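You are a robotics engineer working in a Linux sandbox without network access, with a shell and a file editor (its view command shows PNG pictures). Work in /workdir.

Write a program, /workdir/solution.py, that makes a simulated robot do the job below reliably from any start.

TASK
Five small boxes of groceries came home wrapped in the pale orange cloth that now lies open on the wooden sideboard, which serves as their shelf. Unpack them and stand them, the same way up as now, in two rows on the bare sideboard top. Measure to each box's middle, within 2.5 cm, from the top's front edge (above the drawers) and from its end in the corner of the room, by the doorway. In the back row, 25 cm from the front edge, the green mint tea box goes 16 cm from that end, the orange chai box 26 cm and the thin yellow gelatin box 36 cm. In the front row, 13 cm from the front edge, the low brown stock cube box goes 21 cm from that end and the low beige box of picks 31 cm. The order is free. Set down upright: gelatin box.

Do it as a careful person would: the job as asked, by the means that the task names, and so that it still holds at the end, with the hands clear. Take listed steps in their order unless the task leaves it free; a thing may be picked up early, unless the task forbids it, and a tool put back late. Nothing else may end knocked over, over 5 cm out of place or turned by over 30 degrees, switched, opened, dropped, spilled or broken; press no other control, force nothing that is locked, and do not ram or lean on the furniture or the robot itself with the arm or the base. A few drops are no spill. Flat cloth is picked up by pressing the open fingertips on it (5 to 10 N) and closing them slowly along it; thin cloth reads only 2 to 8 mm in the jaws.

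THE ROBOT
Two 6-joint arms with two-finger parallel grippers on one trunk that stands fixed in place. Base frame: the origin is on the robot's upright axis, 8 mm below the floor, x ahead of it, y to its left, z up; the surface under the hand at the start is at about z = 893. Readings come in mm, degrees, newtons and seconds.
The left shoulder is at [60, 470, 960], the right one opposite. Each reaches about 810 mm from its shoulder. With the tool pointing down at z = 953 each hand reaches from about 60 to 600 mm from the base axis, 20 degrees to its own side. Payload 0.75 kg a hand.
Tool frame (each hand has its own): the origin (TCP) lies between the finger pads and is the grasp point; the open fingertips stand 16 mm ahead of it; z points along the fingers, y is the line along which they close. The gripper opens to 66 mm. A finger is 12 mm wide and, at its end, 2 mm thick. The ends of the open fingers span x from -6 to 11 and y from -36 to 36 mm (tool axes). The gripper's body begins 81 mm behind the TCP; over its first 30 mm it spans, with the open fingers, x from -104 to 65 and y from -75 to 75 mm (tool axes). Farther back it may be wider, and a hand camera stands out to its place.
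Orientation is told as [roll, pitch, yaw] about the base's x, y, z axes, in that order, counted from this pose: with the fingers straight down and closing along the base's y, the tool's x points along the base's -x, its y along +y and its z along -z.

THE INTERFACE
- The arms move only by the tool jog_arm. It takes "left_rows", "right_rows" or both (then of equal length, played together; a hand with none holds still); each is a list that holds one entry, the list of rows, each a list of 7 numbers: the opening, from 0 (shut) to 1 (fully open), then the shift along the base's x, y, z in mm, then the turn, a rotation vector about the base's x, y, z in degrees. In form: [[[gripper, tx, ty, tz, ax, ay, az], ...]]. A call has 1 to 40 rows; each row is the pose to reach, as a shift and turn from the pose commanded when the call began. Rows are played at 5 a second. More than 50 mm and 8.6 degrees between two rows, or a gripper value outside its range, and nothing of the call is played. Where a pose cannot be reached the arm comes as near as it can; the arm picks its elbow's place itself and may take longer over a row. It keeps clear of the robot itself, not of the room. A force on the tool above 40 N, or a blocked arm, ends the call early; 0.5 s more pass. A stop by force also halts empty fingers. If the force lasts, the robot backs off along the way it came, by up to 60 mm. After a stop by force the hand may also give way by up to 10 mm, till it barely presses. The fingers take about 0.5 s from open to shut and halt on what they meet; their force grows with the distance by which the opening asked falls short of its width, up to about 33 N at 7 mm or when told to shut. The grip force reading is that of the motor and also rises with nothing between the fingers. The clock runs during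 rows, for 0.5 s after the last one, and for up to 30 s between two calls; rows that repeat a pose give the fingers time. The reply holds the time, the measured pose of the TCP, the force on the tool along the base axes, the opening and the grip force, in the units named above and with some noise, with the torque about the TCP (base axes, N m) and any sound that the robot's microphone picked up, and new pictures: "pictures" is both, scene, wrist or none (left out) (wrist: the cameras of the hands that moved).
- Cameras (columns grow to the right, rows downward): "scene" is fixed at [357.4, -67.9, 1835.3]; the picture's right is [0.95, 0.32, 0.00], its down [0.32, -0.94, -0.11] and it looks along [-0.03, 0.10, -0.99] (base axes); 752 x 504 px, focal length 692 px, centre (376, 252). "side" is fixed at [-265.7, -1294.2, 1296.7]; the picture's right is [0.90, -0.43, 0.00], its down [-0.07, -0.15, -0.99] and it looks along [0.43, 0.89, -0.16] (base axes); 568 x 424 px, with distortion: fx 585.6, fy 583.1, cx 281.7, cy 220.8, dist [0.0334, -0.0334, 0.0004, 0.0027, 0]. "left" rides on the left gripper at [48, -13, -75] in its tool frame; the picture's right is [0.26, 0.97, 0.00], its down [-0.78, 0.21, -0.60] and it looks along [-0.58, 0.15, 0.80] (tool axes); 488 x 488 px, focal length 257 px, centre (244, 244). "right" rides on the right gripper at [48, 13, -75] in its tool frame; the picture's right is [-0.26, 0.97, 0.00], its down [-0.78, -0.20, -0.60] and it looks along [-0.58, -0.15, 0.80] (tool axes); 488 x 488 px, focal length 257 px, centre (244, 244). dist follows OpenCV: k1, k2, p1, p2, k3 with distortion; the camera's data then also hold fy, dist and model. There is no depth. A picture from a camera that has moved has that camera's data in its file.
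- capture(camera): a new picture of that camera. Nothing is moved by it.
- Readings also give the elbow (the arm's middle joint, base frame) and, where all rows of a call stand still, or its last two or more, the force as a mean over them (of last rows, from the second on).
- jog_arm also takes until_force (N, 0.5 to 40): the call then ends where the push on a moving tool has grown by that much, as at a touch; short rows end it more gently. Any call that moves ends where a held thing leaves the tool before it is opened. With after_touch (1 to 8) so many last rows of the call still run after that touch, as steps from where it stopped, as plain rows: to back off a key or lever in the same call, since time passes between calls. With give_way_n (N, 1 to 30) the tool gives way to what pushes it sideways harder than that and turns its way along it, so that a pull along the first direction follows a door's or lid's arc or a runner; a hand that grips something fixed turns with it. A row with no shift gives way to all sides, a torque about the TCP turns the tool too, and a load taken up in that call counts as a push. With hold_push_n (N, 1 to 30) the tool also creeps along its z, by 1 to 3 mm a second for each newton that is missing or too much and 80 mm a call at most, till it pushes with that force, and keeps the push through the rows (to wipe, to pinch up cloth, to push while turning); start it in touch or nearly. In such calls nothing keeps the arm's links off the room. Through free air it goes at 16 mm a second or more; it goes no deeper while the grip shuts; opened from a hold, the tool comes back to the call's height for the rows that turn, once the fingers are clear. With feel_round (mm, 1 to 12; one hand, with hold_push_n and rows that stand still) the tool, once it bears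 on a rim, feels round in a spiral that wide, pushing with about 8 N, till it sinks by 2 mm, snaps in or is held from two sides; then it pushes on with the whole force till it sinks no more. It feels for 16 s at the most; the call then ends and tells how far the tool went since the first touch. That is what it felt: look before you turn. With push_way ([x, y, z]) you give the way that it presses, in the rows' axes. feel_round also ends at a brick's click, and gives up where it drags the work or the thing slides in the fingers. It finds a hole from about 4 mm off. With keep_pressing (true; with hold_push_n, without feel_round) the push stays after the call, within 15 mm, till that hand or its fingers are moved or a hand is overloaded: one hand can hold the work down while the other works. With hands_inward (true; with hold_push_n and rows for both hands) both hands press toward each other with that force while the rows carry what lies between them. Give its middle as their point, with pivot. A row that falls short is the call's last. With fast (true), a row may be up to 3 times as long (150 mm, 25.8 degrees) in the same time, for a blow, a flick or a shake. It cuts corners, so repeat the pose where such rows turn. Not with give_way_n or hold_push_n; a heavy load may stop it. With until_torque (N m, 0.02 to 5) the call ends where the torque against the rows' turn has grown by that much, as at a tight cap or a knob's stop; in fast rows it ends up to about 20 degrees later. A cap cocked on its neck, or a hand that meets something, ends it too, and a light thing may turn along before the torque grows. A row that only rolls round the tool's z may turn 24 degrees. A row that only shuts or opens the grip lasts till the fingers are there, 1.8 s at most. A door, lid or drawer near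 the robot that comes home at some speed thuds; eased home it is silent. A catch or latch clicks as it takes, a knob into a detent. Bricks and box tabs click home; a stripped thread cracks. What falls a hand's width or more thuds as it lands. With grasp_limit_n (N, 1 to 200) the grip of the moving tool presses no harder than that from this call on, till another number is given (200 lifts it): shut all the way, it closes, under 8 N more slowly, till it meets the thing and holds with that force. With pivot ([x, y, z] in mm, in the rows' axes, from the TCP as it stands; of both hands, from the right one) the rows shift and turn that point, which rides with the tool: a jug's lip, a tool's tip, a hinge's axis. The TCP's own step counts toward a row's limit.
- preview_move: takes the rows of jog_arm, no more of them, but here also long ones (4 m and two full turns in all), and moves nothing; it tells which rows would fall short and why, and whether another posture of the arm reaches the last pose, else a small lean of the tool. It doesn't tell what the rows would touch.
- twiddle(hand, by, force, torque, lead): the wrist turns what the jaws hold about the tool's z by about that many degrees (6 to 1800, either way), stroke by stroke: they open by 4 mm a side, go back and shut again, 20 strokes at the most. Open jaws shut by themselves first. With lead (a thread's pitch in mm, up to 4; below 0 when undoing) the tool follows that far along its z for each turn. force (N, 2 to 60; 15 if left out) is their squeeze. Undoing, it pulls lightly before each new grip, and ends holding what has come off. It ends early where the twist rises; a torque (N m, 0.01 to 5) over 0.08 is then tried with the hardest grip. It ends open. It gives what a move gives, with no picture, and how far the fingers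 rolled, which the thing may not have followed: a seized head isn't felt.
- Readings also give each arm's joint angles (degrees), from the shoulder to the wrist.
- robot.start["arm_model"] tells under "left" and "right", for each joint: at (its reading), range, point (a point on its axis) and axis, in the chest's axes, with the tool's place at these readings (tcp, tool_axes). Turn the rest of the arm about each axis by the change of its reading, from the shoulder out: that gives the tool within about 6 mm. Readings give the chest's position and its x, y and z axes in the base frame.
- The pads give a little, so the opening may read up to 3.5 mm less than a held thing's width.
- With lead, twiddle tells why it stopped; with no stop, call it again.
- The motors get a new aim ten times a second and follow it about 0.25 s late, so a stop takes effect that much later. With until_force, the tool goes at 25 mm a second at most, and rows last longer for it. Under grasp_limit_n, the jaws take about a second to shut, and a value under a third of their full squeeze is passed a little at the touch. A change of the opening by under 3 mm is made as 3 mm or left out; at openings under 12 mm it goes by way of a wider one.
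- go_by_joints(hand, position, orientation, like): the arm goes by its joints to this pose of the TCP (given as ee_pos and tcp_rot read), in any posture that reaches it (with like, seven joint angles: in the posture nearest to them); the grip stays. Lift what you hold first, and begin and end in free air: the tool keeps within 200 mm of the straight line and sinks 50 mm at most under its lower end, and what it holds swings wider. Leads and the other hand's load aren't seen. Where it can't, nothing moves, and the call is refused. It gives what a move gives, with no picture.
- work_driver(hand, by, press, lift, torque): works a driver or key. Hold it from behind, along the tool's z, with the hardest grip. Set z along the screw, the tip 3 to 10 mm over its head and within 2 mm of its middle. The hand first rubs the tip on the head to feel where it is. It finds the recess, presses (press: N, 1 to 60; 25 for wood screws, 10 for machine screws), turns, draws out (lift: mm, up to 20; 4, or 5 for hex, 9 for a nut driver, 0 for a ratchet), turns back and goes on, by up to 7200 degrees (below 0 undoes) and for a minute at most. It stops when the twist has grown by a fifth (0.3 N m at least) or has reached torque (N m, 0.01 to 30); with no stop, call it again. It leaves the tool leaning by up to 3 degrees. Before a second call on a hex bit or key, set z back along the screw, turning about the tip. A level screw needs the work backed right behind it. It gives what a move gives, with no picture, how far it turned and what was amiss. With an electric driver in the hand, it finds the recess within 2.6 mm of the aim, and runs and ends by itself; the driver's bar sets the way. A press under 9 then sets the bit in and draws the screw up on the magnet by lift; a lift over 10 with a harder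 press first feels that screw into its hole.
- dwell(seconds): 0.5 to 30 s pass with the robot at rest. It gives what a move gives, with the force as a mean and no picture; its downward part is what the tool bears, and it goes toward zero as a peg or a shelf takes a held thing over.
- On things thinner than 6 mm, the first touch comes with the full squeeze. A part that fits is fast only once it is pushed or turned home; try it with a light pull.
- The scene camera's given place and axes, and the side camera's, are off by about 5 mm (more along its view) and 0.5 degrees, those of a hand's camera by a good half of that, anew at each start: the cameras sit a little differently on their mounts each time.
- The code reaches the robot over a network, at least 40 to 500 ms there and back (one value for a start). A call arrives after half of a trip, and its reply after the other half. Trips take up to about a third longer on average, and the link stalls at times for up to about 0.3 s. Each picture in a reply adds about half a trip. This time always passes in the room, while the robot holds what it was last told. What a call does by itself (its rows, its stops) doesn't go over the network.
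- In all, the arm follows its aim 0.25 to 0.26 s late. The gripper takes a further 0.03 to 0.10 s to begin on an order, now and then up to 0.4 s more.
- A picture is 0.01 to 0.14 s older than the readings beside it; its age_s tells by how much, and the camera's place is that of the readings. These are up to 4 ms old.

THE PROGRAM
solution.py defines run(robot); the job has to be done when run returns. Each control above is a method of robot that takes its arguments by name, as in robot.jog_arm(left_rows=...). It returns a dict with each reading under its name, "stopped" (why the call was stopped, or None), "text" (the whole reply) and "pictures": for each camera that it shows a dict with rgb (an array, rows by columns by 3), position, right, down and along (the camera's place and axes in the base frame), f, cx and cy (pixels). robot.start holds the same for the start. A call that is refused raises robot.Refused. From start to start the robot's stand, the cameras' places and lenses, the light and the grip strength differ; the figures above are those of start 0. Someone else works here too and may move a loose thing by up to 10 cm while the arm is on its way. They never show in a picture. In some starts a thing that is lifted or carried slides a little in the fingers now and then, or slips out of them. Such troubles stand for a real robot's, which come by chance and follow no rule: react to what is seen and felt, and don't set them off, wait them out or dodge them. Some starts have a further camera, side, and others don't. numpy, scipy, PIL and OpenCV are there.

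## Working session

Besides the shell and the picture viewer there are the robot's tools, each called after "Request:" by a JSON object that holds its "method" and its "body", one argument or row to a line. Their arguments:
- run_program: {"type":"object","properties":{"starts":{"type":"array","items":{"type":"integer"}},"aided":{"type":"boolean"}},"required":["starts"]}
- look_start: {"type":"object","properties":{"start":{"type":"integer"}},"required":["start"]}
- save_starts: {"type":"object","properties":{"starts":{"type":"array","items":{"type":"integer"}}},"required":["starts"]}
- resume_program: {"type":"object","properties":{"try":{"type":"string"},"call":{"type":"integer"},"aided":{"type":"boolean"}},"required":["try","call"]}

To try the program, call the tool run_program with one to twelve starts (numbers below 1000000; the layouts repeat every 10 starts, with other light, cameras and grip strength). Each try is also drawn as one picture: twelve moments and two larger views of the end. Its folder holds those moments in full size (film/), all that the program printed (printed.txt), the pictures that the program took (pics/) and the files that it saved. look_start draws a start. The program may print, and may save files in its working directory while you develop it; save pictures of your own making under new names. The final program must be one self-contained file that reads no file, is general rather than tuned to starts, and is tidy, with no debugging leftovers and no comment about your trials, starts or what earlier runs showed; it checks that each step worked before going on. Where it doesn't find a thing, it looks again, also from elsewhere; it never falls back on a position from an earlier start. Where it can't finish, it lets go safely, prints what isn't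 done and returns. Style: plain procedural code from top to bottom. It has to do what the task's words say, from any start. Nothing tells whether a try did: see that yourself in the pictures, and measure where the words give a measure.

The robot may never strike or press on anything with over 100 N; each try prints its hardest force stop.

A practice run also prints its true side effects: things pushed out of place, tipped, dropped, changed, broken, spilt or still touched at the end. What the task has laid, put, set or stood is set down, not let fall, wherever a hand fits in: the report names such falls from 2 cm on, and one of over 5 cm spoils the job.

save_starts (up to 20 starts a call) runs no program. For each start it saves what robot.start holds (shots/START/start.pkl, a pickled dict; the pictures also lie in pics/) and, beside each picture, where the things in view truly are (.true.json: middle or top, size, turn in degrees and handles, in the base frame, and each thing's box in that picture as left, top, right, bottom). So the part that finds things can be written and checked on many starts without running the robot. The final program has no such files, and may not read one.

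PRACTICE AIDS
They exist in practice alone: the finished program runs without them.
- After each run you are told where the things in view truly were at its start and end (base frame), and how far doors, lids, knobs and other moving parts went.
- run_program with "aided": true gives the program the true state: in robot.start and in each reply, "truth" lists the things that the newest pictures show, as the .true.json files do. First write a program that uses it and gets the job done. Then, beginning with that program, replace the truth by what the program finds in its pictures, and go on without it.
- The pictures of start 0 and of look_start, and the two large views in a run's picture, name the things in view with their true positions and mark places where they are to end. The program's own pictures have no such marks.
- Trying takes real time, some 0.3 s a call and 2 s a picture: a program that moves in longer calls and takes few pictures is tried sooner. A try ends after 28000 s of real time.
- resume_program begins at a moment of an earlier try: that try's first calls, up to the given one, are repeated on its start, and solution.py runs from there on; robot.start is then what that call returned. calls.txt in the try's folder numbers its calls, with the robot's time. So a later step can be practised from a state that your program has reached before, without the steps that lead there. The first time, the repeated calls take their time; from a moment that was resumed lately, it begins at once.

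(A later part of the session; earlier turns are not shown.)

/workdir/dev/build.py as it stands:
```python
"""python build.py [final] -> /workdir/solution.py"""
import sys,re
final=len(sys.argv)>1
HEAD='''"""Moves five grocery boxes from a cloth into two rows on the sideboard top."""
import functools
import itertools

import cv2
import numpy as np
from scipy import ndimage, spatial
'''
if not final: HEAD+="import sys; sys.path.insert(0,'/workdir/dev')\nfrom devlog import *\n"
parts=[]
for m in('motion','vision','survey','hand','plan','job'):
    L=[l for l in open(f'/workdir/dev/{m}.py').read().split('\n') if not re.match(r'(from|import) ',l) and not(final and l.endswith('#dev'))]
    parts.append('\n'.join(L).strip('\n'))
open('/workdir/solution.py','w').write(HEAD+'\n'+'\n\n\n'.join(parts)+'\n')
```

```bash
cd /workdir/dev; cat vision.py survey.py
```

```text
from motion import *
from scipy import ndimage

BINS = 12
STEP, SEAM = 0, 1
LOCKED = np.full(6, 1e-3)


def carry(pose, points):
    return points @ pose[:3, :3].T + pose[:3, 3]


def camera_of(picture):
    left, _, right = np.linalg.svd(np.array([picture["right"], picture["down"], picture["along"]]).T)
    return pose_of(left @ right, picture["position"])


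def view_of(picture):
    red, green, blue = cv2.split(np.log(picture["rgb"].astype(np.float32) + 15))
    light = (red + green + blue) / 3
    colour = cv2.merge([light, 2.0 * (red - green), 1.2 * (green - blue)])
    rows, columns = np.mgrid[-7:8, -7:8]
    steps, seams = [], []
    for angle in np.arange(BINS) * np.pi / BINS:
        across = columns * np.cos(angle) + rows * np.sin(angle)
        along = rows * np.cos(angle) - columns * np.sin(angle)
        bell = np.exp(-across ** 2 / 2 - along ** 2 / 18)
        slope, dip = across * bell, (across ** 2 - (across ** 2 * bell).sum() / bell.sum()) * bell
        steps.append(np.linalg.norm(cv2.filter2D(colour, -1, 2 * slope / np.abs(slope).sum()), axis=2))
        seams.append(np.maximum(cv2.filter2D(light, -1, 2 * dip / np.abs(dip).sum()), 0))
    raw = np.array(steps + seams)
    peaks = np.maximum(raw - np.array([cv2.GaussianBlur(layer, (0, 0), 4) for layer in raw]), 0)
    half = np.repeat([0.05, 0.025], BINS).astype(np.float32)[:, None, None]
    return dict(raw=raw, edges=peaks / (peaks + half), colour=colour, f=picture["f"],
                centre=np.array([picture["cx"], picture["cy"]]) - 0.5, free=np.ones(light.shape, bool))


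def pixels(view, camera, points):
    local = (points - camera[:3, 3]) @ camera[:3, :3]
    return view["centre"] + view["f"] * local[..., :2] / np.maximum(local[..., 2:], 1.0)


def in_sight(view, spots):
    height, width = view["free"].shape
    x, y = np.moveaxis(np.rint(spots).astype(int), -1, 0)
    inside = (x > 3) & (y > 3) & (x < width - 4) & (y < height - 4)
    return inside & view["free"][np.clip(y, 0, height - 1), np.clip(x, 0, width - 1)]


def line_marks(first, last, count, kind=STEP, weight=1.0):
    first, last = np.array(first, float), np.array(last, float)
    points = first + np.outer(np.linspace(0.1, 0.9, count), last - first)
    return np.c_[points, np.tile(np.r_[(last - first) / np.linalg.norm(last - first), kind, weight], (count, 1))]


def box_marks(size, pose, eye, count=8):
    half, eye = np.array(size) / 2, (eye - pose[:3, 3]) @ pose[:3, :3]
    marks = []
    for along in range(3):
        a, b = [axis for axis in range(3) if axis != along]
        for sign_a, sign_b in ((1, 1), (1, -1), (-1, 1), (-1, -1)):
            facing = [sign * eye[axis] - half[axis] for sign, axis in ((sign_a, a), (sign_b, b))]
            if max(facing) > 0:
                middle, reach = np.zeros(3), np.eye(3)[along] * half[along]
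                middle[a], middle[b] = sign_a * half[a], sign_b * half[b]
                weight = 0.5 if min(facing) > 0 or middle[2] < 0 else 1.0
                marks.append(line_marks(middle - reach, middle + reach, count, STEP, weight))
    if eye[2] > half[2] + 5:
        marks.append(line_marks(half * [-1, 0, 1], half * [1, 0, 1], count, SEAM, 1.5))
    return np.vstack(marks)


def hidden_by(box, eye, points):
    eye, rays = (eye - box["pose"][:3, 3]) @ box["pose"][:3, :3], (points - eye) @ box["pose"][:3, :3]
    half = np.array(box["size"]) / 2 + 1
    ends = np.array([-half - eye, half - eye])[:, None] / np.where(np.abs(rays) < 1e-6, 1e-6, rays)
    enter, leave = ends.min(0).max(1), ends.max(0).min(1)
    return (enter < leave) & (enter < 1) & (leave > 0)


def gather(bodies, eye, count=8):
    """Rows of (point, direction, kind, weight, index of body) for the edges that the eye can see."""
    found = []
    for index, body in enumerate(bodies):
        marks = box_marks(body["size"], body["pose"], eye, count) if "size" in body else body["marks"]
        marks = np.c_[carry(body["pose"], marks[:, :3]), marks[:, 3:6] @ body["pose"][:3, :3].T, marks[:, 6:],
                      np.full(len(marks), index)]
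        for other in bodies:
            if other is not body and "size" in other:
                marks = marks[~hidden_by(other, eye, marks[:, :3])]
        found.append(marks)
    return np.vstack(found)


def draw_marks(view, camera, marks):
    """Where the marks fall in the picture, their normals there and the edge layer that answers to each."""
    spots = pixels(view, camera, marks[..., :3])
    along = pixels(view, camera, marks[..., :3] + marks[..., 3:6]) - spots
    angle = np.arctan2(along[..., 0], -along[..., 1])
    layer = np.rint(angle * BINS / np.pi).astype(int) % BINS + BINS * marks[..., 6].astype(int)
    return spots, np.stack([np.cos(angle), np.sin(angle)], -1), layer


def seek_edges(view, spots, normals, layer, radius):
    offsets = np.arange(-radius - 1, radius + 1.1, 0.5)
    probes = spots[:, None] + offsets[:, None] * normals[:, None]
    where = [np.repeat(layer[:, None], len(offsets), 1), probes[..., 1], probes[..., 0]]
    raw = ndimage.gaussian_filter1d(ndimage.map_coordinates(view["raw"], where, order=1, mode="nearest"), 1.0, axis=1)
    edges = ndimage.map_coordinates(view["edges"], where, order=1)[:, 1:-1]
    low, mid, high = raw[:, :-2], raw[:, 1:-1], raw[:, 2:]
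    merit = edges * ((mid >= low) & (mid > high)) * np.exp(-(offsets[1:-1] / radius) ** 2)
    pick = np.arange(len(spots)), merit.argmax(1)
    fine = 0.25 * (high - low)[pick] / np.maximum((2 * mid - low - high)[pick], 1e-6)
    return offsets[1:-1][pick[1]] + np.clip(fine, -0.5, 0.5), edges[pick] * (merit[pick] > 0)


def fit_edges(view, camera, bodies, radii, count=8):
    """Moves the camera and the bodies, each within its spread about its expected pose, onto the picture's edges."""
    things = [dict(thing) for thing in bodies + [camera]]
    bodies, camera = things[:-1], things[-1]
    firmness = 1 / np.concatenate([thing["spread"] for thing in things]) ** 2
    for radius in radii:
        marks = gather(bodies, camera["pose"][:3, 3], count)
        spots, normals, layer = draw_marks(view, camera["pose"], marks)
        seen = in_sight(view, spots)
        marks, spots, normals, layer = marks[seen], spots[seen], normals[seen], layer[seen]
        miss, strength = seek_edges(view, spots, normals, layer, radius)
        owner, axes = marks[:, 8].astype(int), camera["pose"][:3, :3]
        depth = (marks[:, :3] - camera["pose"][:3, 3]) @ axes[:, 2]
        pull = np.c_[normals * view["f"], -((spots - view["centre"]) * normals).sum(1)] / depth[:, None] @ axes.T
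        jacobian = np.zeros((len(marks), len(things), 6))
        for index, thing in enumerate(things):
            share = -np.ones(len(marks)) if thing is camera else 1.0 * (owner == index)
            twist = np.radians(np.cross(marks[:, :3] - thing["pose"][:3, 3], pull))
            jacobian[:, index] = np.c_[pull, twist] * share[:, None]
        jacobian = jacobian.reshape(len(marks), 6 * len(things))
        away = np.concatenate([step_of(thing["expected"], thing["pose"]) for thing in things])
        change = np.zeros(len(away))
        for scale in (1.0, 0.5, 0.35):
            weight = marks[:, 7] * strength / (1 + ((miss - jacobian @ change) / (scale * radius)) ** 2) ** 2 * 4 / count
            normal = jacobian.T * weight @ jacobian + np.diag(firmness)
            change = np.linalg.solve(normal, jacobian.T @ (weight * miss) - firmness * away)
        for thing, step in zip(things, change.reshape(-1, 6)):
            thing["pose"] = nudged(thing["pose"], step)
    match = marks[:, 7] * strength * np.exp(-((miss - jacobian @ change) / 1.5) ** 2)
    for index, body in enumerate(bodies):
        body["shown"] = marks[owner == index, 7].sum() / count
        body["match"] = match[owner == index].sum() / count / max(body["shown"], 1e-6)
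    camera["score"] = (match - 0.25 * marks[:, 7]).sum() / count - 0.05 * (firmness * (away + change) ** 2).sum()
    camera["cov"] = np.linalg.inv(normal)
    return camera, bodies


def thing_at(pose, spread, **more):
    return dict(more, pose=pose, expected=pose, spread=np.array(spread, float))


def find_camera(view, camera, bodies, reach):
    """Finds a hand camera's pose among known bodies: slides trial projections over the picture, refines the best."""
    pad = reach // 2
    coarse = np.array([cv2.GaussianBlur(cv2.dilate(layer, np.ones((3, 3))), (0, 0), 2) for layer in view["edges"]])
    coarse = (coarse - coarse[:, view["free"]].mean(1)[:, None, None]) * view["free"]
    coarse = np.pad(coarse[:, ::2, ::2], ((0, 0), (2 * pad, 2 * pad), (2 * pad, 2 * pad)))
    windows = np.lib.stride_tricks.sliding_window_view(coarse, (2 * pad + 1, 2 * pad + 1), (1, 2))
    marks = gather(bodies, camera["pose"][:3, 3], 4)
    random = np.random.default_rng(0)
    trials = []
    for _ in range(3 * reach):
        pose = nudged(camera["pose"], random.normal(0, 0.8, 6) * camera["spread"])
        spots, _, layer = draw_marks(view, pose, marks)
        x, y = np.rint(spots / 2).astype(int).T + pad
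        near = (x >= 0) & (y >= 0) & (x < windows.shape[2]) & (y < windows.shape[1])
        votes = np.tensordot(marks[near, 7].astype(np.float32), windows[layer[near], y[near], x[near]], 1)
        down, right = np.array(np.unravel_index(votes.argmax(), votes.shape)) * 2 - 2 * pad
        middle = np.median(spots[near], 0) - view["centre"] if near.any() else np.zeros(2)
        old, new = np.r_[middle, view["f"]], np.r_[middle + [right, down], view["f"]]
        pan = np.cross(new, old) / np.linalg.norm(old) / np.linalg.norm(new)
        trials.append((votes.max(), nudged(pose, np.r_[0, 0, 0, pose[:3, :3] @ np.degrees(pan)])))
    trials.sort(key=lambda trial: -trial[0])
    fixed = [dict(body, spread=LOCKED) for body in bodies]
    poses = [camera["pose"]] + [pose for _, pose in trials[:7]]
    best = max((fit_edges(view, dict(camera, pose=pose), fixed, (10, 7, 5, 4, 3), 5)[0] for pose in poses),
               key=lambda trial: trial["score"])
    return fit_edges(view, best, bodies, (6, 5, 4, 3, 2.5, 2))
from vision import *
import itertools, functools
from scipy import spatial

TOP_HEIGHT, TOP_DEPTH = 893.0, 365.0
# size in mm; lid colour as it differs from the wood's; goal from the top's end and from its front edge
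BOXES = {
    "mint tea": dict(size=(70, 60, 60), tint=(0.19, -0.67, -0.16), goal=(160, 250)),
    "gelatin": dict(size=(70, 25, 80), tint=(0.30, -0.26, -0.04), goal=(360, 250)),
    "chai": dict(size=(70, 60, 60), tint=(0.09, 0.24, 0.02), goal=(260, 250)),
    "stock cube": dict(size=(60, 35, 30), tint=(0.02, 0.04, -0.03), goal=(210, 130)),
    "picks": dict(size=(70, 40, 30), tint=(0.27, -0.19, -0.10), goal=(310, 130)),
}
TINT_SPREAD = np.array([0.12, 0.08, 0.08])


def standing(x, y, z, yaw):
    return pose_of(rotation(UP * yaw), (x, y, z))


def yaw_of(pose):
    return np.degrees(np.arctan2(pose[1, 0], pose[0, 0]))


def grid(xs, ys, z):
    return np.stack(np.broadcast_arrays(np.array(xs, float)[:, None], np.array(ys, float), float(z)), -1)


def colours_at(view, camera, points):
    spots = pixels(view, camera, points).astype(np.float32)
    colours = cv2.remap(view["colour"], spots, None, cv2.INTER_LINEAR)
    return np.ma.array(colours, mask=np.repeat(~in_sight(view, spots)[..., None], 3, -1))


def warmth_along(view, camera, points):
    """How much like wood the picture is along the grid's first axis, and how that changes."""
    colours = colours_at(view, camera, points)
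    warmth = colours[..., 1] + colours[..., 2]
    steps = warmth[4:] - warmth[:-4]
    return (np.ma.array(np.ma.median(warmth, 1), mask=warmth.count(1) < 16),
            np.pad(np.ma.median(steps, 1).filled(0) * (steps.count(1) >= 16), 2))


def top_body(end):
    last = 600 if end is None else end
    marks = [line_marks((x, -500, 0), (x, last, 0), 40) for x in (0, TOP_DEPTH)]
    if end is not None:
        marks.append(line_marks((0, end, 0), (TOP_DEPTH, end, 0), 16))
    return thing_at(np.eye(4), LOCKED, marks=np.vstack(marks))


def find_top(view, camera):
    """The top's frame in the base frame: x from the front edge to the wall, y toward the end in the corner."""
    xs, span, trials = np.arange(100, 900, 2), int(TOP_DEPTH / 2), []
    for yaw in np.arange(-20, 20.1, 0.5):
        points = carry(standing(0, 0, TOP_HEIGHT, yaw), grid(xs, range(-250, 450, 10), 0))
        warmth, steps = warmth_along(view, camera, points)
        inside = ndimage.minimum_filter1d(warmth.filled(9), span - 12)[span // 2:][:len(xs) - span]
        score = ndimage.maximum_filter1d(np.clip(steps, 0, 0.2), 7)[:-span] - steps[span:] + inside * (inside < 9)
        trials.append((score.max(), yaw, xs[score.argmax()]))
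    _, yaw, front = max(trials)
    top = standing(0, 0, TOP_HEIGHT, yaw) @ standing(front, 0, 0, 0)
    eye = thing_at(np.linalg.inv(top) @ camera, [20, 20, 7, 0.3, 0.3, 3])
    eye, (edges,) = fit_edges(view, eye, [top_body(None)], (8, 6, 5, 4, 3, 2.5, 2))
    return (camera @ np.linalg.inv(eye["pose"])) if edges["match"] > 0.25 else None


def find_end(view, camera):
    ys = np.arange(150, 900, 2)
    steps = warmth_along(view, camera, grid(range(20, 350, 8), ys, 0).transpose(1, 0, 2))[1]
    near = np.arange(steps.argmin() - 2, steps.argmin() + 3).clip(0, len(ys) - 1)
    return np.average(ys[near], weights=steps[near] ** 2) if steps.min() < -0.2 else None


def lid_trials(view, camera, wood, box, end):
    """The likeliest poses of a box on the top, by its lid's outline, seam and colour."""
    length, width, height = box["size"]
    middle, half = np.array([TOP_DEPTH / 2, (end - 350) / 2, height + 3]), np.array([TOP_DEPTH, end + 350]) / 2
    alike = np.float32(6 - np.linalg.norm((view["colour"] - wood - box["tint"]) / TINT_SPREAD, axis=2)).clip(0)
    corners, trials = np.float32([[0, 0], [99, 0], [99, 99], [0, 99]]), []
    for yaw in range(0, 180, 6):
        turn = standing(*middle, yaw)
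        cells = (np.abs(turn[:2, :2].T) @ half + 40).astype(int)
        spots = pixels(view, camera, carry(turn, np.c_[2 * corners - cells, np.zeros(4)]))
        warp = cv2.getPerspectiveTransform(np.float32(spots), corners)
        layers = draw_marks(view, camera, np.c_[[middle] * 3, turn[:3, [0, 1, 0]].T, [STEP, STEP, SEAM]])[2]
        sides, ends, seam, score = (cv2.warpPerspective(layer, warp, cells) for layer in [*view["edges"][layers], alike])
        along, across = int(0.4 * length), int(0.4 * width)
        score = 1.5 * cv2.blur(seam, (along, 1)) + 0.3 * cv2.blur(score, (along, across))
        sides, ends = cv2.blur(sides, (along, 1)).clip(0, 0.5), cv2.blur(ends, (1, across)).clip(0, 0.5)
        for sign in (-1, 1):
            score += np.roll(sides, sign * round(width / 4), 0) + np.roll(ends, sign * round(length / 4), 1)
        for _ in range(8):
            row, column = np.unravel_index(score.argmax(), score.shape)
            point = carry(turn, np.r_[2 * np.array([column, row]) - cells, 0])
            if (np.abs(point - middle)[:2] < half).all():
                trials.append((score[row, column], *point[:2], yaw))
            score[max(row - 6, 0):row + 7, max(column - 6, 0):column + 7] = -9
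    best = []
    for _, x, y, yaw in sorted(trials, reverse=True):
        if len(best) < 5 and all(np.hypot(x - pose[0, 3], y - pose[1, 3]) > 8 for pose in best):
            best.append(standing(x, y, height / 2 + 3, yaw))
    return best


def wood_of(view, camera):
    return np.ma.median(colours_at(view, camera, grid(range(30, 340, 8), range(-250, 450, 8), 0)), (0, 1)).filled(0)


def tint_miss(view, camera, wood, box):
    length, width, height = box["size"]
    lid = grid(np.linspace(-0.4, 0.4, 9) * length, np.array([-0.35, -0.2, 0.2, 0.35]) * width, height / 2)
    colours = colours_at(view, camera, carry(box["pose"], lid))
    return np.linalg.norm(((colours - wood - box["tint"]) / TINT_SPREAD).filled(1.5), axis=2).clip(0, 8).mean()


def gap_between(box, other):
    """The free space between two upright boxes, seen from above; below zero where they overlap."""
    axes = np.vstack([box["pose"][:2, :2].T, other["pose"][:2, :2].T])
    widths = sum(np.abs(axes @ each["pose"][:2, :2]) @ each["size"][:2] for each in (box, other))
    return (np.abs(axes @ (other["pose"] - box["pose"])[:2, 3]) - widths / 2).max()


def corners_of(box):
    return carry(box["pose"], np.array(list(itertools.product((-0.5, 0.5), repeat=3))) * box["size"])


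def shape_of(view, camera, points, rim):
    outline = cv2.convexHull(np.int32(np.rint(pixels(view, camera, points))))
    shape = cv2.fillConvexPoly(np.zeros(view["free"].shape, np.uint8), outline, 1)
    return cv2.dilate(shape, np.ones((2 * rim + 1, 2 * rim + 1))) > 0


def is_vacant(room, box):
    """Whether a hand camera has seen that this box does not stand in this place."""
    return any(other["name"] == box["name"] and np.linalg.norm((other["pose"] - box["pose"])[:2, 3]) < 8
               for other in room["vacant"])


def find_boxes(room, view, camera):
    """Takes the best fitting box first and wipes its edges out, so that no other can borrow them."""
    view, wood, eye = dict(view, edges=view["edges"].copy()), wood_of(view, camera), thing_at(camera, LOCKED)
    spread = [4, 4, 1, 0.1, 0.1, 6]
    trials = [thing_at(pose, spread, name=name, favour=0.0, **box)
              for name, box in BOXES.items() for pose in lid_trials(view, camera, wood, box, room["end"] or 600)]
    trials += [thing_at(standing(*box["pose"][:2, 3], box["size"][2] / 2 + 3, yaw_of(box["pose"])), spread,
                        name=name, favour=0.06, **BOXES[name]) for name, box in room["boxes"].items()]
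    found = {}
    while trials:
        trials = [fit_edges(view, eye, [trial], (2,) if found else (3, 2.5, 2, 2))[1][0] for trial in trials]
        for trial in trials:
            trial["merit"] = (trial["match"] * min(trial["shown"] / 6, 1) - 0.06 * tint_miss(view, camera, wood, trial)
                              + trial["favour"] - 0.15 * is_vacant(room, trial))
        best = max(trials, key=lambda trial: trial["merit"])
        best["alt"] = max([t["merit"] for t in trials if t["name"] == best["name"] and gap_between(t, best) > -6] + [0])  #dev
        if best["merit"] < 0.24:
            break
        found[best["name"]] = best
        trials = [trial for trial in trials if trial["name"] != best["name"] and gap_between(trial, best) > -6]
        view["edges"][:, shape_of(view, camera, corners_of(best), 2)] *= 0.3
    return found
```

```bash
cd /workdir/dev; cat hand.py plan.py
```

```text
from survey import *

# a finger's edges and outline in the tool frame; y counts outward from its pad
FINGER_EDGES = [((-13.4, 3.35, -25), (-2.75, 0.73, 10), 8), ((0, 0.1, 14.5), (6, 0.14, 14.65), 4),
                ((9.74, 2.76, 12), (14.68, 10.8, -10), 8)]
FINGER_HULL = np.array([(-2, 0, 15), (9, 0, 15), (9, 3, 15), (15, 11, -10), (22, 50, -42), (-25, 5, -62), (-30, 5, -80),
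                        (-25, 60, -70)])


def finger_marks(width):
    return np.vstack([line_marks(*(np.array(ends) + [0, width / 2, 0]) * [1, side, 1], count)
                      for side in (-1, 1) for *ends, count in FINGER_EDGES])


def find_mount(arm, picture):
    """Finds where the hand camera truly sits on the tool, from the fingers in its picture."""
    told = thing_at(np.linalg.inv(arm["tool"]) @ camera_of(picture), [2.5, 2.5, 2.5, 0.3, 0.3, 0.3])
    fingers = thing_at(np.eye(4), LOCKED, marks=finger_marks(arm["width"]))
    camera, (fingers,) = find_camera(view_of(picture), told, [fingers], 20)
    arm["mount_seen"] = fingers["match"] > 0.7
    arm["mount"] = (camera if arm["mount_seen"] else told)["pose"]
    log('MOUNT', arm["name"], '%.2f' % fingers["match"], step_of(told["pose"], camera["pose"]))  #dev


def hand_view(arm, picture):
    view = view_of(picture)
    for side in (-1, 1):
        view["free"] &= ~shape_of(view, arm["mount"], (FINGER_HULL + [0, arm["width"] / 2, 0]) * [1, side, 1], 4)
    view["edges"] *= view["free"]
    return view
from hand import *

WRIST = 200.0
TRAVEL_HEIGHT = 140.0
# clearance kept, stretch allowed from shoulder to wrist and heights to carry at: roomy first, tight last
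LEEWAYS = [dict(margin=11, reach=575, lifts=(25, 52)), dict(margin=6, reach=590, lifts=(25, 52, 80, 105)),
           dict(margin=1, reach=600, lifts=(25, 52, 80, 105))]


def block(xs, ys, zs):
    spans = [np.linspace(low, high, int((high - low) / 13) + 2) for low, high in (xs, ys, zs)]
    return np.array(list(itertools.product(*spans)))


@functools.lru_cache
def hand_cloud(width):
    """Points that fill the fingers, their rail, the cameras and the wrist, in the tool frame."""
    finger = np.vstack([block((-back, front), (width / 2, width / 2 + thick), (z - 4, z)) for z, back, front, thick in
                        ((16, 3, 10, 3), (3, 6, 12, 7), (-10, 10, 15, 12), (-23, 14, 18, 20), (-36, 18, 21, 30),
                         (-49, 25, 25, 42), (-65, 25, 25, 42))])
    return np.vstack([finger, finger * [1, -1, 1], block((-32, 32), (-75, 75), (-90, -81)),
                      block((-104, -50), (-22, 22), (-100, -81)), block((36, 65), (-30, 30), (-95, -62)),
                      block((20, 45), (-40, 40), (-220, -100))])


def clearance(room, name, points):
    """How near the points come to the walls, the top, foreign things on it and the boxes other than the named one."""
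    gaps = [TOP_DEPTH + 10 - points[:, 0].max(), room["end"] + 10 - points[:, 1].max(), 3 * points[:, 2].min()]
    low = points[points[:, 2] < 45]
    if len(low):
        gaps.append(room["clutter"].query(low[:, :2])[0].min() - 5)
    for other, box in room["boxes"].items():
        if other != name:
            outside = np.abs((points - box["pose"][:3, 3]) @ box["pose"][:3, :3]) - np.array(box["size"]) / 2
            gaps.append(np.linalg.norm(outside.clip(0), axis=1).min())
    return min(gaps)


def wrist_offset(room, arm, pose):
    return pose[:3, 3] - WRIST * pose[:3, 2] - carry(np.linalg.inv(room["top"]), arm["points"][1])


def in_reach(room, arm, pose, reach):
    """Whether the arm gets there without stretching out or twisting the hand's camera away from the shoulder."""
    offset = wrist_offset(room, arm, pose)
    facing = -offset[:2] @ pose[:2, 0] / np.linalg.norm(offset[:2]) / np.linalg.norm(pose[:2, 0])
    return np.linalg.norm(offset) < reach and facing > -0.4


def backed(pose, height):
    """The tool drawn back along its fingers till it is so much higher."""
    return pose_of(pose[:3, :3], pose[:3, 3] + pose[:3, 2] * height / pose[2, 2])


def aloft(room, arm, pose):
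    """The pose above all boxes, and within reach, from which the hand comes down to this one."""
    pose = backed(pose, max(TRAVEL_HEIGHT - pose[2, 3], 0))
    offset = wrist_offset(room, arm, pose)
    pose[:2, 3] -= offset[:2] * max(1 - np.sqrt(585 ** 2 - offset[2] ** 2) / np.linalg.norm(offset[:2]), 0)
    return pose


def opening_for(box):
    return min(JAW, box["size"][1] + 26)


def holds_on(room, arms, box, leeway):
    """Ways to take a box by its broad faces, upright hands first: (arm, lean, tool pose in the box's frame)."""
    height = box["size"][2]
    for slide, lean, arm, side in itertools.product((0, 16, -16), range(0, 46, 5), arms, (0, 180)):
        axes = rotation(UP * side) @ rotation([0, lean, 0]) @ np.diag([1, -1, -1])
        hold = pose_of(axes, (slide, 0, max(height - 15, 27) - height / 2))
        if (slide == 0 or leeway is not LEEWAYS[0]) and hand_fits(room, arm, box, box["pose"] @ hold, leeway):
            yield arm, lean, hold


def hand_fits(room, arm, box, pose, leeway):
    return in_reach(room, arm, pose, leeway["reach"]) and all(
        clearance(room, box["name"], carry(backed(pose, height), hand_cloud(opening_for(box)))) > leeway["margin"]
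        for height in (0, 20, 45, 70))


def plan_carry(room, arm, box, hold, target, leeway):
    """The lowest free way to carry a box to the target, as the box's poses; None if there is none."""
    if not hand_fits(room, arm, box, target @ hold, leeway) or any(
            gap_between(dict(box, pose=target), other) < leeway["margin"]
            for name, other in room["boxes"].items() if name != box["name"]):
        return None
    cloud = np.vstack([carry(hold, hand_cloud(box["size"][1])), block(*np.outer(box["size"], (-0.5, 0.5)))])
    (x0, y0), (x1, y1) = box["pose"][:2, 3], target[:2, 3]
    for lift, bends in itertools.product(leeway["lifts"], ([], [(x0, y1)], [(x1, y0)])):
        first, last = raised(box["pose"], lift), raised(target, lift)
        path = [first] + [pose_of(last[:3, :3], (x, y, first[2, 3])) for x, y in bends] + [last]
        poses = (pose for a, b in zip(path, path[1:]) for pose in poses_between(a, b, 15, 10))
        if all(in_reach(room, arm, pose @ hold, leeway["reach"] + 8) for pose in path) and all(
                clearance(room, box["name"], carry(pose, cloud)) > leeway["margin"] for pose in poses):
            return dict(arm=arm, name=box["name"], hold=hold, path=path, target=target)
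    return None


def goal_of(room, name, yaw=90):
    from_end, from_front = BOXES[name]["goal"]
    return standing(from_front, room["end"] - from_end, BOXES[name]["size"][2] / 2, yaw)


def plan_direct(room, arms, box, leeway):
    goal = goal_of(room, box["name"], 90 if yaw_of(box["pose"]) > 0 else -90)
    plans = (plan_carry(room, arm, box, hold, goal, leeway) for arm, _, hold in holds_on(room, arms, box, leeway))
    return next(filter(None, plans), None)


def plan_relay(room, arms, box, leeway):
    """A move to an even spot from which the box can then be taken to its goal."""
    onward, spots = dict(leeway, reach=leeway["reach"] - 12, margin=leeway["margin"] + 3), []
    for x, y in itertools.product(range(80, 260, 20), range(-120, 300, 25)):
        spot = dict(box, pose=standing(x, y, box["size"][2] / 2 + 4, 90 if yaw_of(box["pose"]) > 0 else -90))
        ground = carry(spot["pose"], block(*np.outer(box["size"], (-0.7, 0.7)))) * [1, 1, 0]
        rough = ndimage.map_coordinates(room["rough"], pixels(room["view"], room["scene"], ground).T[::-1], order=1)
        stretch = max(np.linalg.norm(wrist_offset(room, arm, spot["pose"])[:2]) for arm in arms)
        spots.append((4000 * rough.mean() + stretch, spot))
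    holds = list(holds_on(room, arms, box, leeway))
    for _, spot in sorted(spots, key=lambda entry: entry[0]):
        plan = next(filter(None, (plan_carry(room, arm, box, hold, spot["pose"], leeway) for arm, _, hold in holds)), None)
        if plan and plan_direct(room, arms, spot, onward):
            return plan
    return None


def plan_next(room, arms, names):
    for leeway, name in itertools.product(LEEWAYS, names):
        plan = plan_direct(room, arms, room["boxes"][name], leeway) or plan_relay(room, arms, room["boxes"][name], leeway)
        if plan:
            return plan
    return None
```

```bash
cd /workdir/dev; cat job.py devlog.py digest.py
```

```text
from plan import *


def hand_pose(room, arm):
    return nudged(np.linalg.inv(room["top"]) @ arm["tool"], arm["error"])


def move(robot, room, arm, pose, pace=30, **options):
    """Moves the hand to a true pose in the top's frame."""
    return jog(robot, arm, room["top"] @ nudged(pose, -arm["error"]), pace, **options)


def park(robot, arm):
    """Takes the hand off the sideboard and out of the scene camera's way."""
    rest = pose_of(rotation(UP * 90 * arm["side"]) @ np.diag([1, -1, -1]), (130, 230 * arm["side"], 1110))
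    for pace in (35, 20, 10):
        if not jog(robot, arm, rest, pace)["stopped"]:
            break


def locate(room, arm, reply, name=None, close=False):
    """Finds from its picture where the hand truly is. False if the boxes don't stand where they were seen before."""
    picture = reply["pictures"][arm["name"]]
    if not arm["mount_seen"]:
        find_mount(arm, picture)
    view, guess = hand_view(arm, picture), hand_pose(room, arm) @ arm["mount"]
    bodies = [thing_at(box["pose"], [2.5, 2.5, 2.5, 2, 2, 2.5] if other == name else [1.5, 1.5, 2, 0.7, 0.7, 1.5],
                       name=other, **BOXES[other]) for other, box in room["boxes"].items()]
    bodies.append(dict(top_body(room["end"]), spread=np.array([3, 3, 1, 0.1, 0.1, 0.3])))
    if close:
        camera, bodies = fit_edges(view, thing_at(guess, [3, 3, 3, 1, 1, 1]), bodies, (12, 9, 6, 4, 3, 2.5, 2), 12)
    else:
        camera, bodies = find_camera(view, thing_at(guess, [10, 10, 10, 3, 3, 3]), bodies, 50)
    error = step_of(np.linalg.inv(room["top"]) @ arm["tool"], camera["pose"] @ np.linalg.inv(arm["mount"]))
    log('  LOOK', keep('look', picture=picture, camera=camera["pose"], guess=guess, bodies=bodies, before=room["boxes"], mount=arm["mount"], width=arm["width"]), 'err', error, ' '.join('%s %.2f/%.0f' % (b.get("name", "top")[:3], b["match"], b["shown"]) for b in bodies))  #dev
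    boxes = {box["name"]: box for box in bodies[:-1]}
    gone = [room["boxes"][other] for other, box in boxes.items()
            if box["match"] < 0.22 and box["shown"] > 6 and not is_vacant(room, room["boxes"][other])]
    room["vacant"] += gone
    if gone or camera["score"] < 1.5 or (np.abs(error) > [40, 40, 40, 10, 10, 10]).any():
        return False
    if name and (boxes[name]["match"] < 0.38 or boxes[name]["shown"] < 2.5):
        return False
    arm["error"], room["boxes"] = error, boxes
    return True


def all_found(room):
    return room["end"] is not None and len(room["boxes"]) == len(BOXES)


def search_by_hand(robot, room, arm):
    """Looks down on the top with a hand camera from several places, for the top's end and for missing boxes."""
    side, ahead = arm["side"], np.diag([-1, 1, -1])
    halfway = pose_of(ahead, (20, 220 * side, 220))
    move(robot, room, arm, halfway)
    for x, y in ((150, 180), (150, 120), (190, 250), (110, 310)):
        pose = pose_of(rotation([-25 * side, 0, 0]) @ rotation(UP * 90 * side) @ ahead, (x, y * side, 220))
        if all_found(room) or (side < 0 and y > 200):
            break
        reply = move(robot, room, arm, aloft(room, arm, pose), pictures="wrist")
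        located = locate(room, arm, reply)
        view, camera = hand_view(arm, reply["pictures"][arm["name"]]), hand_pose(room, arm) @ arm["mount"]
        if located and room["end"] is None:
            room["end"] = find_end(view, camera)
        if len(room["boxes"]) < len(BOXES):
            room["boxes"] = {**find_boxes(room, view, camera), **room["boxes"]}
        log('  SEARCH', located, room["end"], list(room["boxes"]))  #dev
    move(robot, room, arm, halfway)
    park(robot, arm)


def survey(robot, room, arms):
    """Finds the boxes, and whatever else is on the top, with the scene camera; the hands look for what it misses."""
    picture = robot.capture(camera="scene")["pictures"]["scene"]
    view, camera = view_of(picture), room["scene"]
    room["end"] = room["end"] or find_end(view, camera)
    unseen = {name: box for name, box in room["boxes"].items()
              if not in_sight(view, pixels(view, camera, corners_of(box))).all() and not is_vacant(room, box)}
    room["boxes"] = {**find_boxes(room, view, camera), **unseen}
    room["rough"], room["view"] = cv2.blur(view["edges"][:BINS].max(0), (7, 7)), view
    log('SURVEY', keep('scene', picture=picture, scene=camera, end=room["end"], boxes=room["boxes"], top=room["top"]), 'end', room["end"], 'unseen', list(unseen), *['\n      %s %s %.0f m%.2f/%.2f' % (k, b["pose"][:2, 3] - [0, room["end"] or 0], yaw_of(b["pose"]), b.get("merit", 9), b.get("alt", 0)) for k, b in room["boxes"].items()])  #dev
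    for arm in arms:
        if not all_found(room):
            search_by_hand(robot, room, arm)
    for box in room["boxes"].values():
        view["free"] &= ~shape_of(view, camera, corners_of(box), 5)
    points = grid(range(25, 340, 8), range(-600, int(room["end"] or 400) - 20, 8), 0)
    warmth = colours_at(view, camera, points)[..., 1:].sum(2).filled(9)
    foreign = ndimage.binary_opening(warmth < 0.2 * wood_of(view, camera)[1:].sum())
    room["clutter"] = spatial.cKDTree(points[foreign][:, :2])


def seen_in_hand(arm, reply, box, hold):
    """The tool's pose in the frame of the box that it holds, which may have slid since."""
    view, eye, fits = hand_view(arm, reply["pictures"][arm["name"]]), thing_at(arm["mount"], LOCKED), []
    body = thing_at(np.linalg.inv(hold), [6, 1, 8, 1.5, 8, 1.5], size=box["size"])
    for sunk, swung in itertools.product((0, -5, 7, 14), (0, -10, 10)):
        pose = np.linalg.inv(nudged(hold, np.array([0, 0, sunk, 0, swung, 0])))
        fit, = fit_edges(view, eye, [dict(body, pose=pose)], (14, 10, 6, 4, 3, 2), 12)[1]
        fits.append((fit["match"] - 0.003 * (abs(sunk) + abs(swung)), np.linalg.inv(fit["pose"])))
    match, seen = max(fits, key=lambda fit: fit[0])
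    log('  HELD', keep('held', picture=reply["pictures"][arm["name"]], camera=arm["mount"], bodies=[dict(body, pose=np.linalg.inv(seen))], mount=arm["mount"], width=arm["width"]), '%.2f' % match, 'slid', step_of(hold, seen))  #dev
    return seen if match > 0.3 else hold


def holding(arm, box):
    return -7 < arm["width"] - box["size"][1] < 3.5


def reach_round(robot, room, arm, name, hold):
    """Brings the open fingers down on both sides of a box, correcting by the hand camera. True once they are there."""
    _, width, height = BOXES[name]["size"]
    slack = (opening_for(BOXES[name]) - width) / 2
    near = backed(hold, height / 2 - hold[2, 3] + 25)
    arm["grip"] = opening_for(BOXES[name]) / JAW
    reply = move(robot, room, arm, aloft(room, arm, room["boxes"][name]["pose"] @ hold), pictures="wrist")
    log('  ', true_box(reply, name))  #dev
    if not locate(room, arm, reply, name):
        return False
    for _ in range(5):
        reply = move(robot, room, arm, room["boxes"][name]["pose"] @ near, 14, learn=True, pictures="wrist")
        if not locate(room, arm, reply, name, close=True):
            return False
        miss = step_of(near, np.linalg.inv(room["boxes"][name]["pose"]) @ hand_pose(room, arm))
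        log('  near miss', miss, true_box(reply, name))  #dev
        if abs(miss[1]) < 0.4 * slack:
            break
    reply = move(robot, room, arm, room["boxes"][name]["pose"] @ hold, 8, pictures="wrist")
    if not locate(room, arm, reply, name, close=True):
        return False
    miss = step_of(hold, np.linalg.inv(room["boxes"][name]["pose"]) @ hand_pose(room, arm))
    log('  grasp miss', miss, true_box(reply, name))  #dev
    return (np.abs(miss) < [10, slack + 1, 9, 8, 10, 10]).all()


def set_down(robot, room, arm, box, hold, target):
    """Lowers the box in small steps till it sinks no further, then eases the push off again."""
    pose, level = target @ hold, np.inf
    for depth in range(1, 27, 5):
        reply = move(robot, room, arm, raised(pose, -depth), 6, pictures="wrist")
        if not holding(arm, box):
            log('  lost in set down', true_box(reply, box["name"]))  #dev
            return
        hold = seen_in_hand(arm, reply, box, hold)
        box["pose"] = hand_pose(room, arm) @ np.linalg.inv(hold)
        log('  down', depth, step_of(target, box["pose"]), true_box(reply, box["name"]))  #dev
        if level - box["pose"][2, 3] < 2.5:
            break
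        level = box["pose"][2, 3]
    if not reply["stopped"]:
        held_back = hand_pose(room, arm)[2, 3] - pose[2, 3] + depth
        play_rows(robot, arm, [(0, 0, np.clip(held_back - 1, 0, 30), 0, 0, 0)])


def transfer(robot, room, arm, name, hold, path, target):
    """Takes a box and sets it down at the target. Returns what went wrong, if anything did."""
    if not reach_round(robot, room, arm, name, hold):
        return "it was not where the fingers went for it"
    box = room["boxes"][name]
    set_jaw(robot, arm, 0)
    if not holding(arm, box):
        return "the jaws did not close on it"
    log('  closed miss', step_of(hold, np.linalg.inv(box["pose"]) @ hand_pose(room, arm)))  #dev
    origin, hold = box["pose"], np.linalg.inv(box["pose"]) @ hand_pose(room, arm)
    for leg, pose in enumerate(path):
        for pace in (14, 8, 5):
            reply = move(robot, room, arm, pose @ hold, pace, pictures="wrist")
            log('  ', true_box(reply, name))  #dev
            if not holding(arm, box):
                log(reply["text"], keep('slip', picture=reply["pictures"][arm["name"]], camera=arm["mount"], bodies=[dict(box, pose=np.linalg.inv(hold))]))  #dev
                return "it slipped out of the fingers"
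            hold = seen_in_hand(arm, reply, box, hold)
            if not reply["stopped"]:
                break
        else:
            for back in path[:leg][::-1]:
                move(robot, room, arm, back @ hold, 10)
            set_down(robot, room, arm, box, hold, origin)
            return "the arm was stopped on the way"
    set_down(robot, room, arm, box, hold, target)
    return None


def let_go(robot, room, arm, name):
    """Opens the fingers, draws them up clear of the box and looks at how it stands."""
    set_jaw(robot, arm, opening_for(BOXES[name]))
    here = hand_pose(room, arm)
    if here[2, 3] < TRAVEL_HEIGHT - 40:
        move(robot, room, arm, backed(here, 40), 10)
    reply = move(robot, room, arm, aloft(room, arm, here), pictures="wrist")
    log('  left', true_box(reply, name))  #dev
    if not locate(room, arm, reply, name, close=True):
        del room["boxes"][name]


def misplaced(room, tolerance):
    return [name for name in BOXES if name in room["boxes"]
            and np.linalg.norm((room["boxes"][name]["pose"] - goal_of(room, name))[:2, 3]) > tolerance]


def find_room(robot):
    for _ in range(3):
        picture = robot.capture(camera="scene")["pictures"]["scene"]
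        top = find_top(view_of(picture), camera_of(picture))
        if top is not None:
            return dict(top=top, scene=np.linalg.inv(top) @ camera_of(picture), end=None, boxes={}, vacant=[])
    return None


def run(robot):
    arms = [make_arm(robot.start, name) for name in ("left", "right")]
    for arm in arms:
        find_mount(arm, robot.start["pictures"][arm["name"]])
        park(robot, arm)
    room = find_room(robot)
    if room:
        survey(robot, room, arms)
    if not room or room["end"] is None:
        print("not done: the edges of the sideboard top were not found, so no box was moved")
        return
    for _ in range(24):
        plan = plan_next(room, arms, misplaced(room, 14))
        if not plan:
            break
        log('PLAN', plan["name"], plan["arm"]["name"], 'lean %.0f' % np.degrees(np.arccos(-plan["hold"][2, 2])), *[p[:3, 3] - [0, room["end"], 0] for p in plan["path"]])  #dev
        trouble = transfer(robot, room, **plan)
        if trouble:
            print(f"{plan['name']} box: {trouble}; looking again")
            log('TROUBLE', trouble)  #dev
        let_go(robot, room, plan["arm"], plan["name"])
        park(robot, plan["arm"])
        survey(robot, room, arms)
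    log('FINAL', final_report(robot))  #dev
    for name in BOXES:
        if name not in room["boxes"]:
            print(f"not done: the {name} box was not found standing on the top")
        elif name in misplaced(room, 22):
            print(f"not done: the {name} box could not be brought to its place")
import numpy as np, pickle, os, cv2
np.set_printoptions(precision=1,suppress=True,linewidth=220)
_S={'n':0}
def log(*a):
    if 'f' not in _S: _S['f']=open('out.txt','w',buffering=1)
    print(*a,file=_S['f'])
def keep(tag,**data):
    _S['n']+=1;os.makedirs('keep',exist_ok=True)
    pickle.dump(data,open('keep/%03d_%s.pkl'%(_S['n'],tag),'wb'));return _S['n']
def truth_of(reply):
    t=reply.get('truth')
    if not t: return {}
    return {x['name']:x for x in (t['things'] if isinstance(t,dict) else t)}
def true_box(reply,name):
    for k,t in truth_of(reply).items():
        if k[:4]==name[:4]: return 'TRUE %s yaw %s tilt %s'%(t['centre'],t['yaw'],t['tilt'])
    return ''
GOALS={'mint tea box':(160,250),'chai box':(260,250),'gelatin box':(360,250),'stock cubes box':(210,130),'picks box':(310,130)}
def final_report(robot):
    if not truth_of(robot.start): return ''
    from common import table_pose
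    T={**truth_of(robot.start),**truth_of(robot.capture(camera='scene'))};P=np.linalg.inv(table_pose(T));o=[]
    for k,(a,b) in GOALS.items():
        p=P@np.r_[T[k]['centre'],1];o.append('%s(%d,%d) t%d'%(k[:3],-p[1]-a,p[0]-b,T[k]['tilt']))
    return ' '.join(o)
"""python digest.py RUNGLOB [v]: one line per transfer (v) or only the odd ones"""
import sys,glob,re,numpy as np
V=len(sys.argv)>2
vec=lambda l:np.array(re.search(r'\[([^\]]*)\]',l).group(1).split(),float)
for f in sorted(glob.glob(f'/workdir/runs/{sys.argv[1]}/out.txt')):
    txt=open(f).read();parts=txt.split('PLAN ')
    mer={};
    for k,m,a in re.findall(r'\n +([a-z ]+) \[.*m(\d\.\d+)/(\d\.\d+)',txt): mer.setdefault(k[:3],[]).append((float(m),float(m)-float(a)))
    ns=txt.count('SURVEY');F=max(np.linalg.norm(vec(l[l.index(' F '):])) for l in txt.split('\n') if ' F [' in l)
    print(f.split('/')[-2],len(parts)-1,'moves','F%.0f'%F,' '.join('%s %.2f/%.2f%s'%(k,*np.min(v,0),'' if len(v)==ns else ' MISSED%d'%(ns-len(v))) for k,v in sorted(mer.items()) if k in('cha','sto') or len(v)<ns),*re.findall('FINAL.*',txt))
    for p in parts[1:]:
        L=p.split('\n');near=[vec(l)[1] for l in L if 'near miss' in l];g=[vec(l)[:3] for l in L if 'grasp miss' in l];c=[vec(l)[:3] for l in L if 'closed miss' in l]
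        held=[(float(l.split()[2]),vec(l)) for l in L if 'HELD' in l];down=[vec(l)[2] for l in L if l.startswith('  down')]
        stop=[l[l.index('q4'):] for l in L if 'jog' in l and len(l[l.index('q4'):].split())>2];tr=[l for l in L if 'TROUBLE' in l]
        odd=tr or stop or len(near)>3 or any(m<.4 or abs(v[2])>6 or abs(v[4])>5 for m,v in held) or len(down)>3 or (g and abs(g[-1][1])>2.4 and L[0][:3] in('min','cha'))
        if V or odd: print('   ',re.sub(' +',' ',L[0].split('[')[0]),'near',near,'g',*g,'c',*c,'held',' '.join('%.1f:%.0f,%.0f°'%(m,v[2],v[4]) for m,v in held),'down',down,*stop,*tr)
```

```bash
cd /workdir/dev; python build.py final; wc -l ../solution.py; grep -n "log(\|keep(\|#dev" ../solution.py; python -c "import ast;ast.parse(open('/workdir/solution.py').read())"; cat common.py show.py; grep -v "jog\|jaw" ../runs/010_start31/out.txt | tail -40 | cut -c1-220
```

```text
884 ../solution.py
176:    red, green, blue = cv2.split(np.log(picture["rgb"].astype(np.float32) + 15))
import pickle, json, glob, numpy as np, cv2
from PIL import Image
def load(s):
    d=pickle.load(open(f'/workdir/shots/{s}/start.pkl','rb'))
    T={}
    for f in glob.glob(f'/workdir/shots/{s}/pics/*.true.json'):
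        for t in json.load(open(f))['things']: T[t['name']]=t
    return d,T
def proj(p,X):
    X=np.asarray(X,float)-np.asarray(p['position'])
    z=X@np.asarray(p['along'])
    return np.stack([p['cx']+p['f']*(X@np.asarray(p['right']))/z,p['cy']+p['f']*(X@np.asarray(p['down']))/z],-1)
def frame(T):
    t=T['sideboard top'];a=np.radians(t['yaw'])
    u=-np.array([np.cos(a),np.sin(a),0]);v=np.array([u[1],-u[0],0])
    return np.array(t['top'],float),u,v
def mosaic(ims,cols,fn=None,scale=1):
    H=max(i.shape[0] for i in ims);W=max(i.shape[1] for i in ims)
    rows=(len(ims)+cols-1)//cols
    M=np.zeros((rows*H,cols*W,3),np.uint8)
    for k,i in enumerate(ims): M[(k//cols)*H:(k//cols)*H+i.shape[0],(k%cols)*W:(k%cols)*W+i.shape[1]]=i
    if scale!=1: M=cv2.resize(M,None,fx=scale,fy=scale,interpolation=cv2.INTER_AREA if scale<1 else cv2.INTER_CUBIC)
    if fn: Image.fromarray(M).save(fn)
    return M
def corners(t):
    a=np.radians(t['yaw']);ex=np.array([np.cos(a),np.sin(a),0]);ey=np.array([-np.sin(a),np.cos(a),0]);ez=np.array([0,0,1.])
    L,W,H=t['size'];c=np.array(t['centre'],float)
    return np.array([c+i*L/2*ex+j*W/2*ey+k*H/2*ez for i in(-1,1) for j in(-1,1) for k in (-1,1)])
EDG=[(a,b) for a in range(8) for b in range(a+1,8) if bin(a^b).count('1')==1]
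def drawbox(im,p,C,col=(255,0,0),sc=1):
    if ((C-p['position'])@p['along']).min()<5: return
    q=(proj(p,C)+.5)*sc-.5
    for a,b in EDG: cv2.line(im,tuple((q[a]*16).astype(int)),tuple((q[b]*16).astype(int)),col,1,cv2.LINE_AA,4)
NAMES={'mint':'mint tea box','chai':'chai box','gelatin':'gelatin box','stock':'stock cubes box','picks':'picks box'}
def table_pose(T):
    c,u,v=frame(T);P=np.eye(4);P[:3,:3]=np.stack([v,u,[0,0,1]],1);P[:3,3]=c+u*670.5-v*182.5;return P
def true_pose(t):
    a=np.radians(t['yaw']);P=np.eye(4);P[:2,:2]=[[np.cos(a),-np.sin(a)],[np.sin(a),np.cos(a)]];P[:3,3]=t['centre'];return P
def logs():
    for run,ss in (('006',(10,13,16)),('007',(11,12,17,18))):
        for s in ss: yield (s,)+pickle.load(open(f'/workdir/runs/{run}_start{s}/log.pkl','rb'))
def scenes():
    for s,T,L in logs():
        for tag,h,tool,q,r in L:
            if tag=='park' and 'scene' in r['pictures']: yield f'p{s}',r['pictures']['scene'],T
    for s in range(20):
        d,T=load(s);yield f's{s}',d['pictures']['scene'],T
"""python show.py RUNDIR n1 n2 ... -> v/a.png with the fitted edges drawn"""
import sys
from common import *
from hand import *
ims=[]
run=glob.glob(f'/workdir/runs/{sys.argv[1]}')[0]
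for n in sys.argv[2:]:
    d=pickle.load(open(glob.glob(f'{run}/keep/{int(n):03d}_*')[0],'rb'));p=d['picture']
    v=dict(f=p['f'],centre=np.array([p['cx'],p['cy']])-.5,free=np.ones(p['rgb'].shape[:2],bool))
    cam=d.get('camera',d.get('scene'));bodies=d['bodies'] if 'bodies' in d else list(d['boxes'].values())+[top_body(d['end'])]
    im=p['rgb'].copy();m=gather(bodies,cam[:3,3],10 if 'camera' in d else 4);q=pixels(v,cam,m[:,:3])
    for x in q[in_sight(v,q)]: cv2.circle(im,tuple((x*16).astype(int)),14,(255,0,0),-1,cv2.LINE_AA,4)
    cv2.putText(im,n,(5,20),0,.7,(0,0,255),2);ims.append(im)
mosaic(ims,min(len(ims),4 if ims[0].shape[1]<500 else 2),'/workdir/v/a.png',1 if len(ims)<4 else .8)
PLAN picks left lean 40 [ 177.3 -539.4   43. ] [ 120.  -359.8   44. ]
   TRUE [481.0, -18.0, 907.0] yaw 88.0 tilt 0
  LOOK 61 err [ 3.3  3.7 -1.1 -2.1 -1.1 -4.5] min 0.00/0 gel 0.00/0 pic 0.72/8 cha 0.00/0 sto 0.00/0 top 0.84/2
  LOOK 62 err [ 3.7  3.5 -0.7 -2.  -1.1 -4.5] min 0.00/0 gel 0.00/0 pic 0.68/8 cha 0.00/0 sto 0.00/0 top 0.78/0
  near miss [ 1.2  0.9  0.3 -0.4 -0.4  0.1] TRUE [481.0, -18.0, 907.0] yaw 88.0 tilt 0
  LOOK 63 err [ 3.5  3.1 -1.1 -1.9 -1.  -4.6] min 0.00/0 gel 0.00/0 pic 0.66/7 cha 0.00/0 sto 0.00/0 top 0.81/0
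  grasp miss [-1.5 -0.4 -0.3  0.5  0.1  0.3] TRUE [481.0, -18.0, 907.0] yaw 88.0 tilt 0
  closed miss [-3.  -1.3  0.5  0.4  0.3  0.6]
   TRUE [479.0, -18.0, 926.0] yaw 89.0 tilt 2
  HELD 64 0.69 slid [-0.   1.5  0.1 -0.7 -0.3 -0.6]
   TRUE [433.0, 161.0, 941.0] yaw 90.0 tilt 1
  HELD 65 0.67 slid [ 0.2  0.1  0.3  0.1  0.2 -0.2]
  HELD 66 0.65 slid [-0.2  0.  -0.   0.1  0.1 -0. ]
  down 1 [ 1.7  0.6 -2.9  0.  -0.1  0.1] TRUE [434.0, 161.0, 905.0] yaw 90.0 tilt 0
  HELD 67 0.59 slid [-0.1 -0.  -0.1  0.  -0.1  0.1]
  down 6 [-1.1 -0.7 -5.6  0.2  0.  -0.1] TRUE [431.0, 160.0, 903.0] yaw 90.0 tilt 0
  HELD 68 0.60 slid [ 0.2  0.   0.1 -0.1  0.1 -0.1]
  down 11 [-0.1 -0.7 -6.9 -0.1 -0.1  0.2] TRUE [432.0, 160.0, 901.0] yaw 90.0 tilt 0
  left TRUE [432.0, 160.0, 901.0] yaw 90.0 tilt 0
  LOOK 69 err [ 3.3  1.6  2.3 -2.3 -1.7 -3.8] min 0.00/0 gel 0.60/4 pic 0.75/8 cha 0.63/3 sto 0.00/0 top 0.63/3
SURVEY 70 end 539.7710377714332 unseen [] 
      mint tea [ 253.2 -162.7] 90 m0.73/0.10 
      gelatin [ 251.2 -360.8] 89 m0.72/0.00 
      picks [ 121.9 -362.2] 92 m0.68/0.00 
      chai [ 251.4 -263.4] 89 m0.52/0.00 
      stock cube [ 132.1 -214.5] 92 m0.52/0.28
PLAN picks left lean 0 [ 121.9 -362.2   43. ] [ 130. -310.   40.]
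   TRUE [432.0, 160.0, 901.0] yaw 90.0 tilt 0
  LOOK 71 err [-0.6  3.3 -0.7 -1.5  2.4 -4. ] min 0.00/0 gel 0.60/2 pic 0.71/8 cha 0.59/1 sto 0.00/0 top 0.73/4
  LOOK 72 err [ 0.6  4.1 -2.2 -1.1  2.4 -3.6] min 0.00/0 gel 0.83/0 pic 0.09/8 cha 0.00/0 sto 0.00/0 top 0.69/2
TROUBLE it was not where the fingers went for it
  left TRUE [500.0, 208.0, 901.0] yaw 86.0 tilt 0
  LOOK 73 err [-0.1  3.4 -1.4 -1.2  2.4 -4. ] min 0.00/0 gel 0.59/4 pic 0.09/8 cha 0.53/1 sto 0.00/0 top 0.75/3
SURVEY 74 end 539.7710377714332 unseen [] 
      gelatin [ 251.2 -360.8] 89 m0.73/0.00 
      mint tea [ 253.2 -162.7] 90 m0.73/0.00 
      picks [ 187.6 -311.7] 88 m0.60/0.00 
      chai [ 251.3 -263.4] 89 m0.55/0.00 
      stock cube [ 132.1 -214.5] 92 m0.52/0.28
FINAL min(3,7) t0 cha(3,5) t0 gel(1,4) t0 sto(3,6) t0 pic(1,61) t0
```

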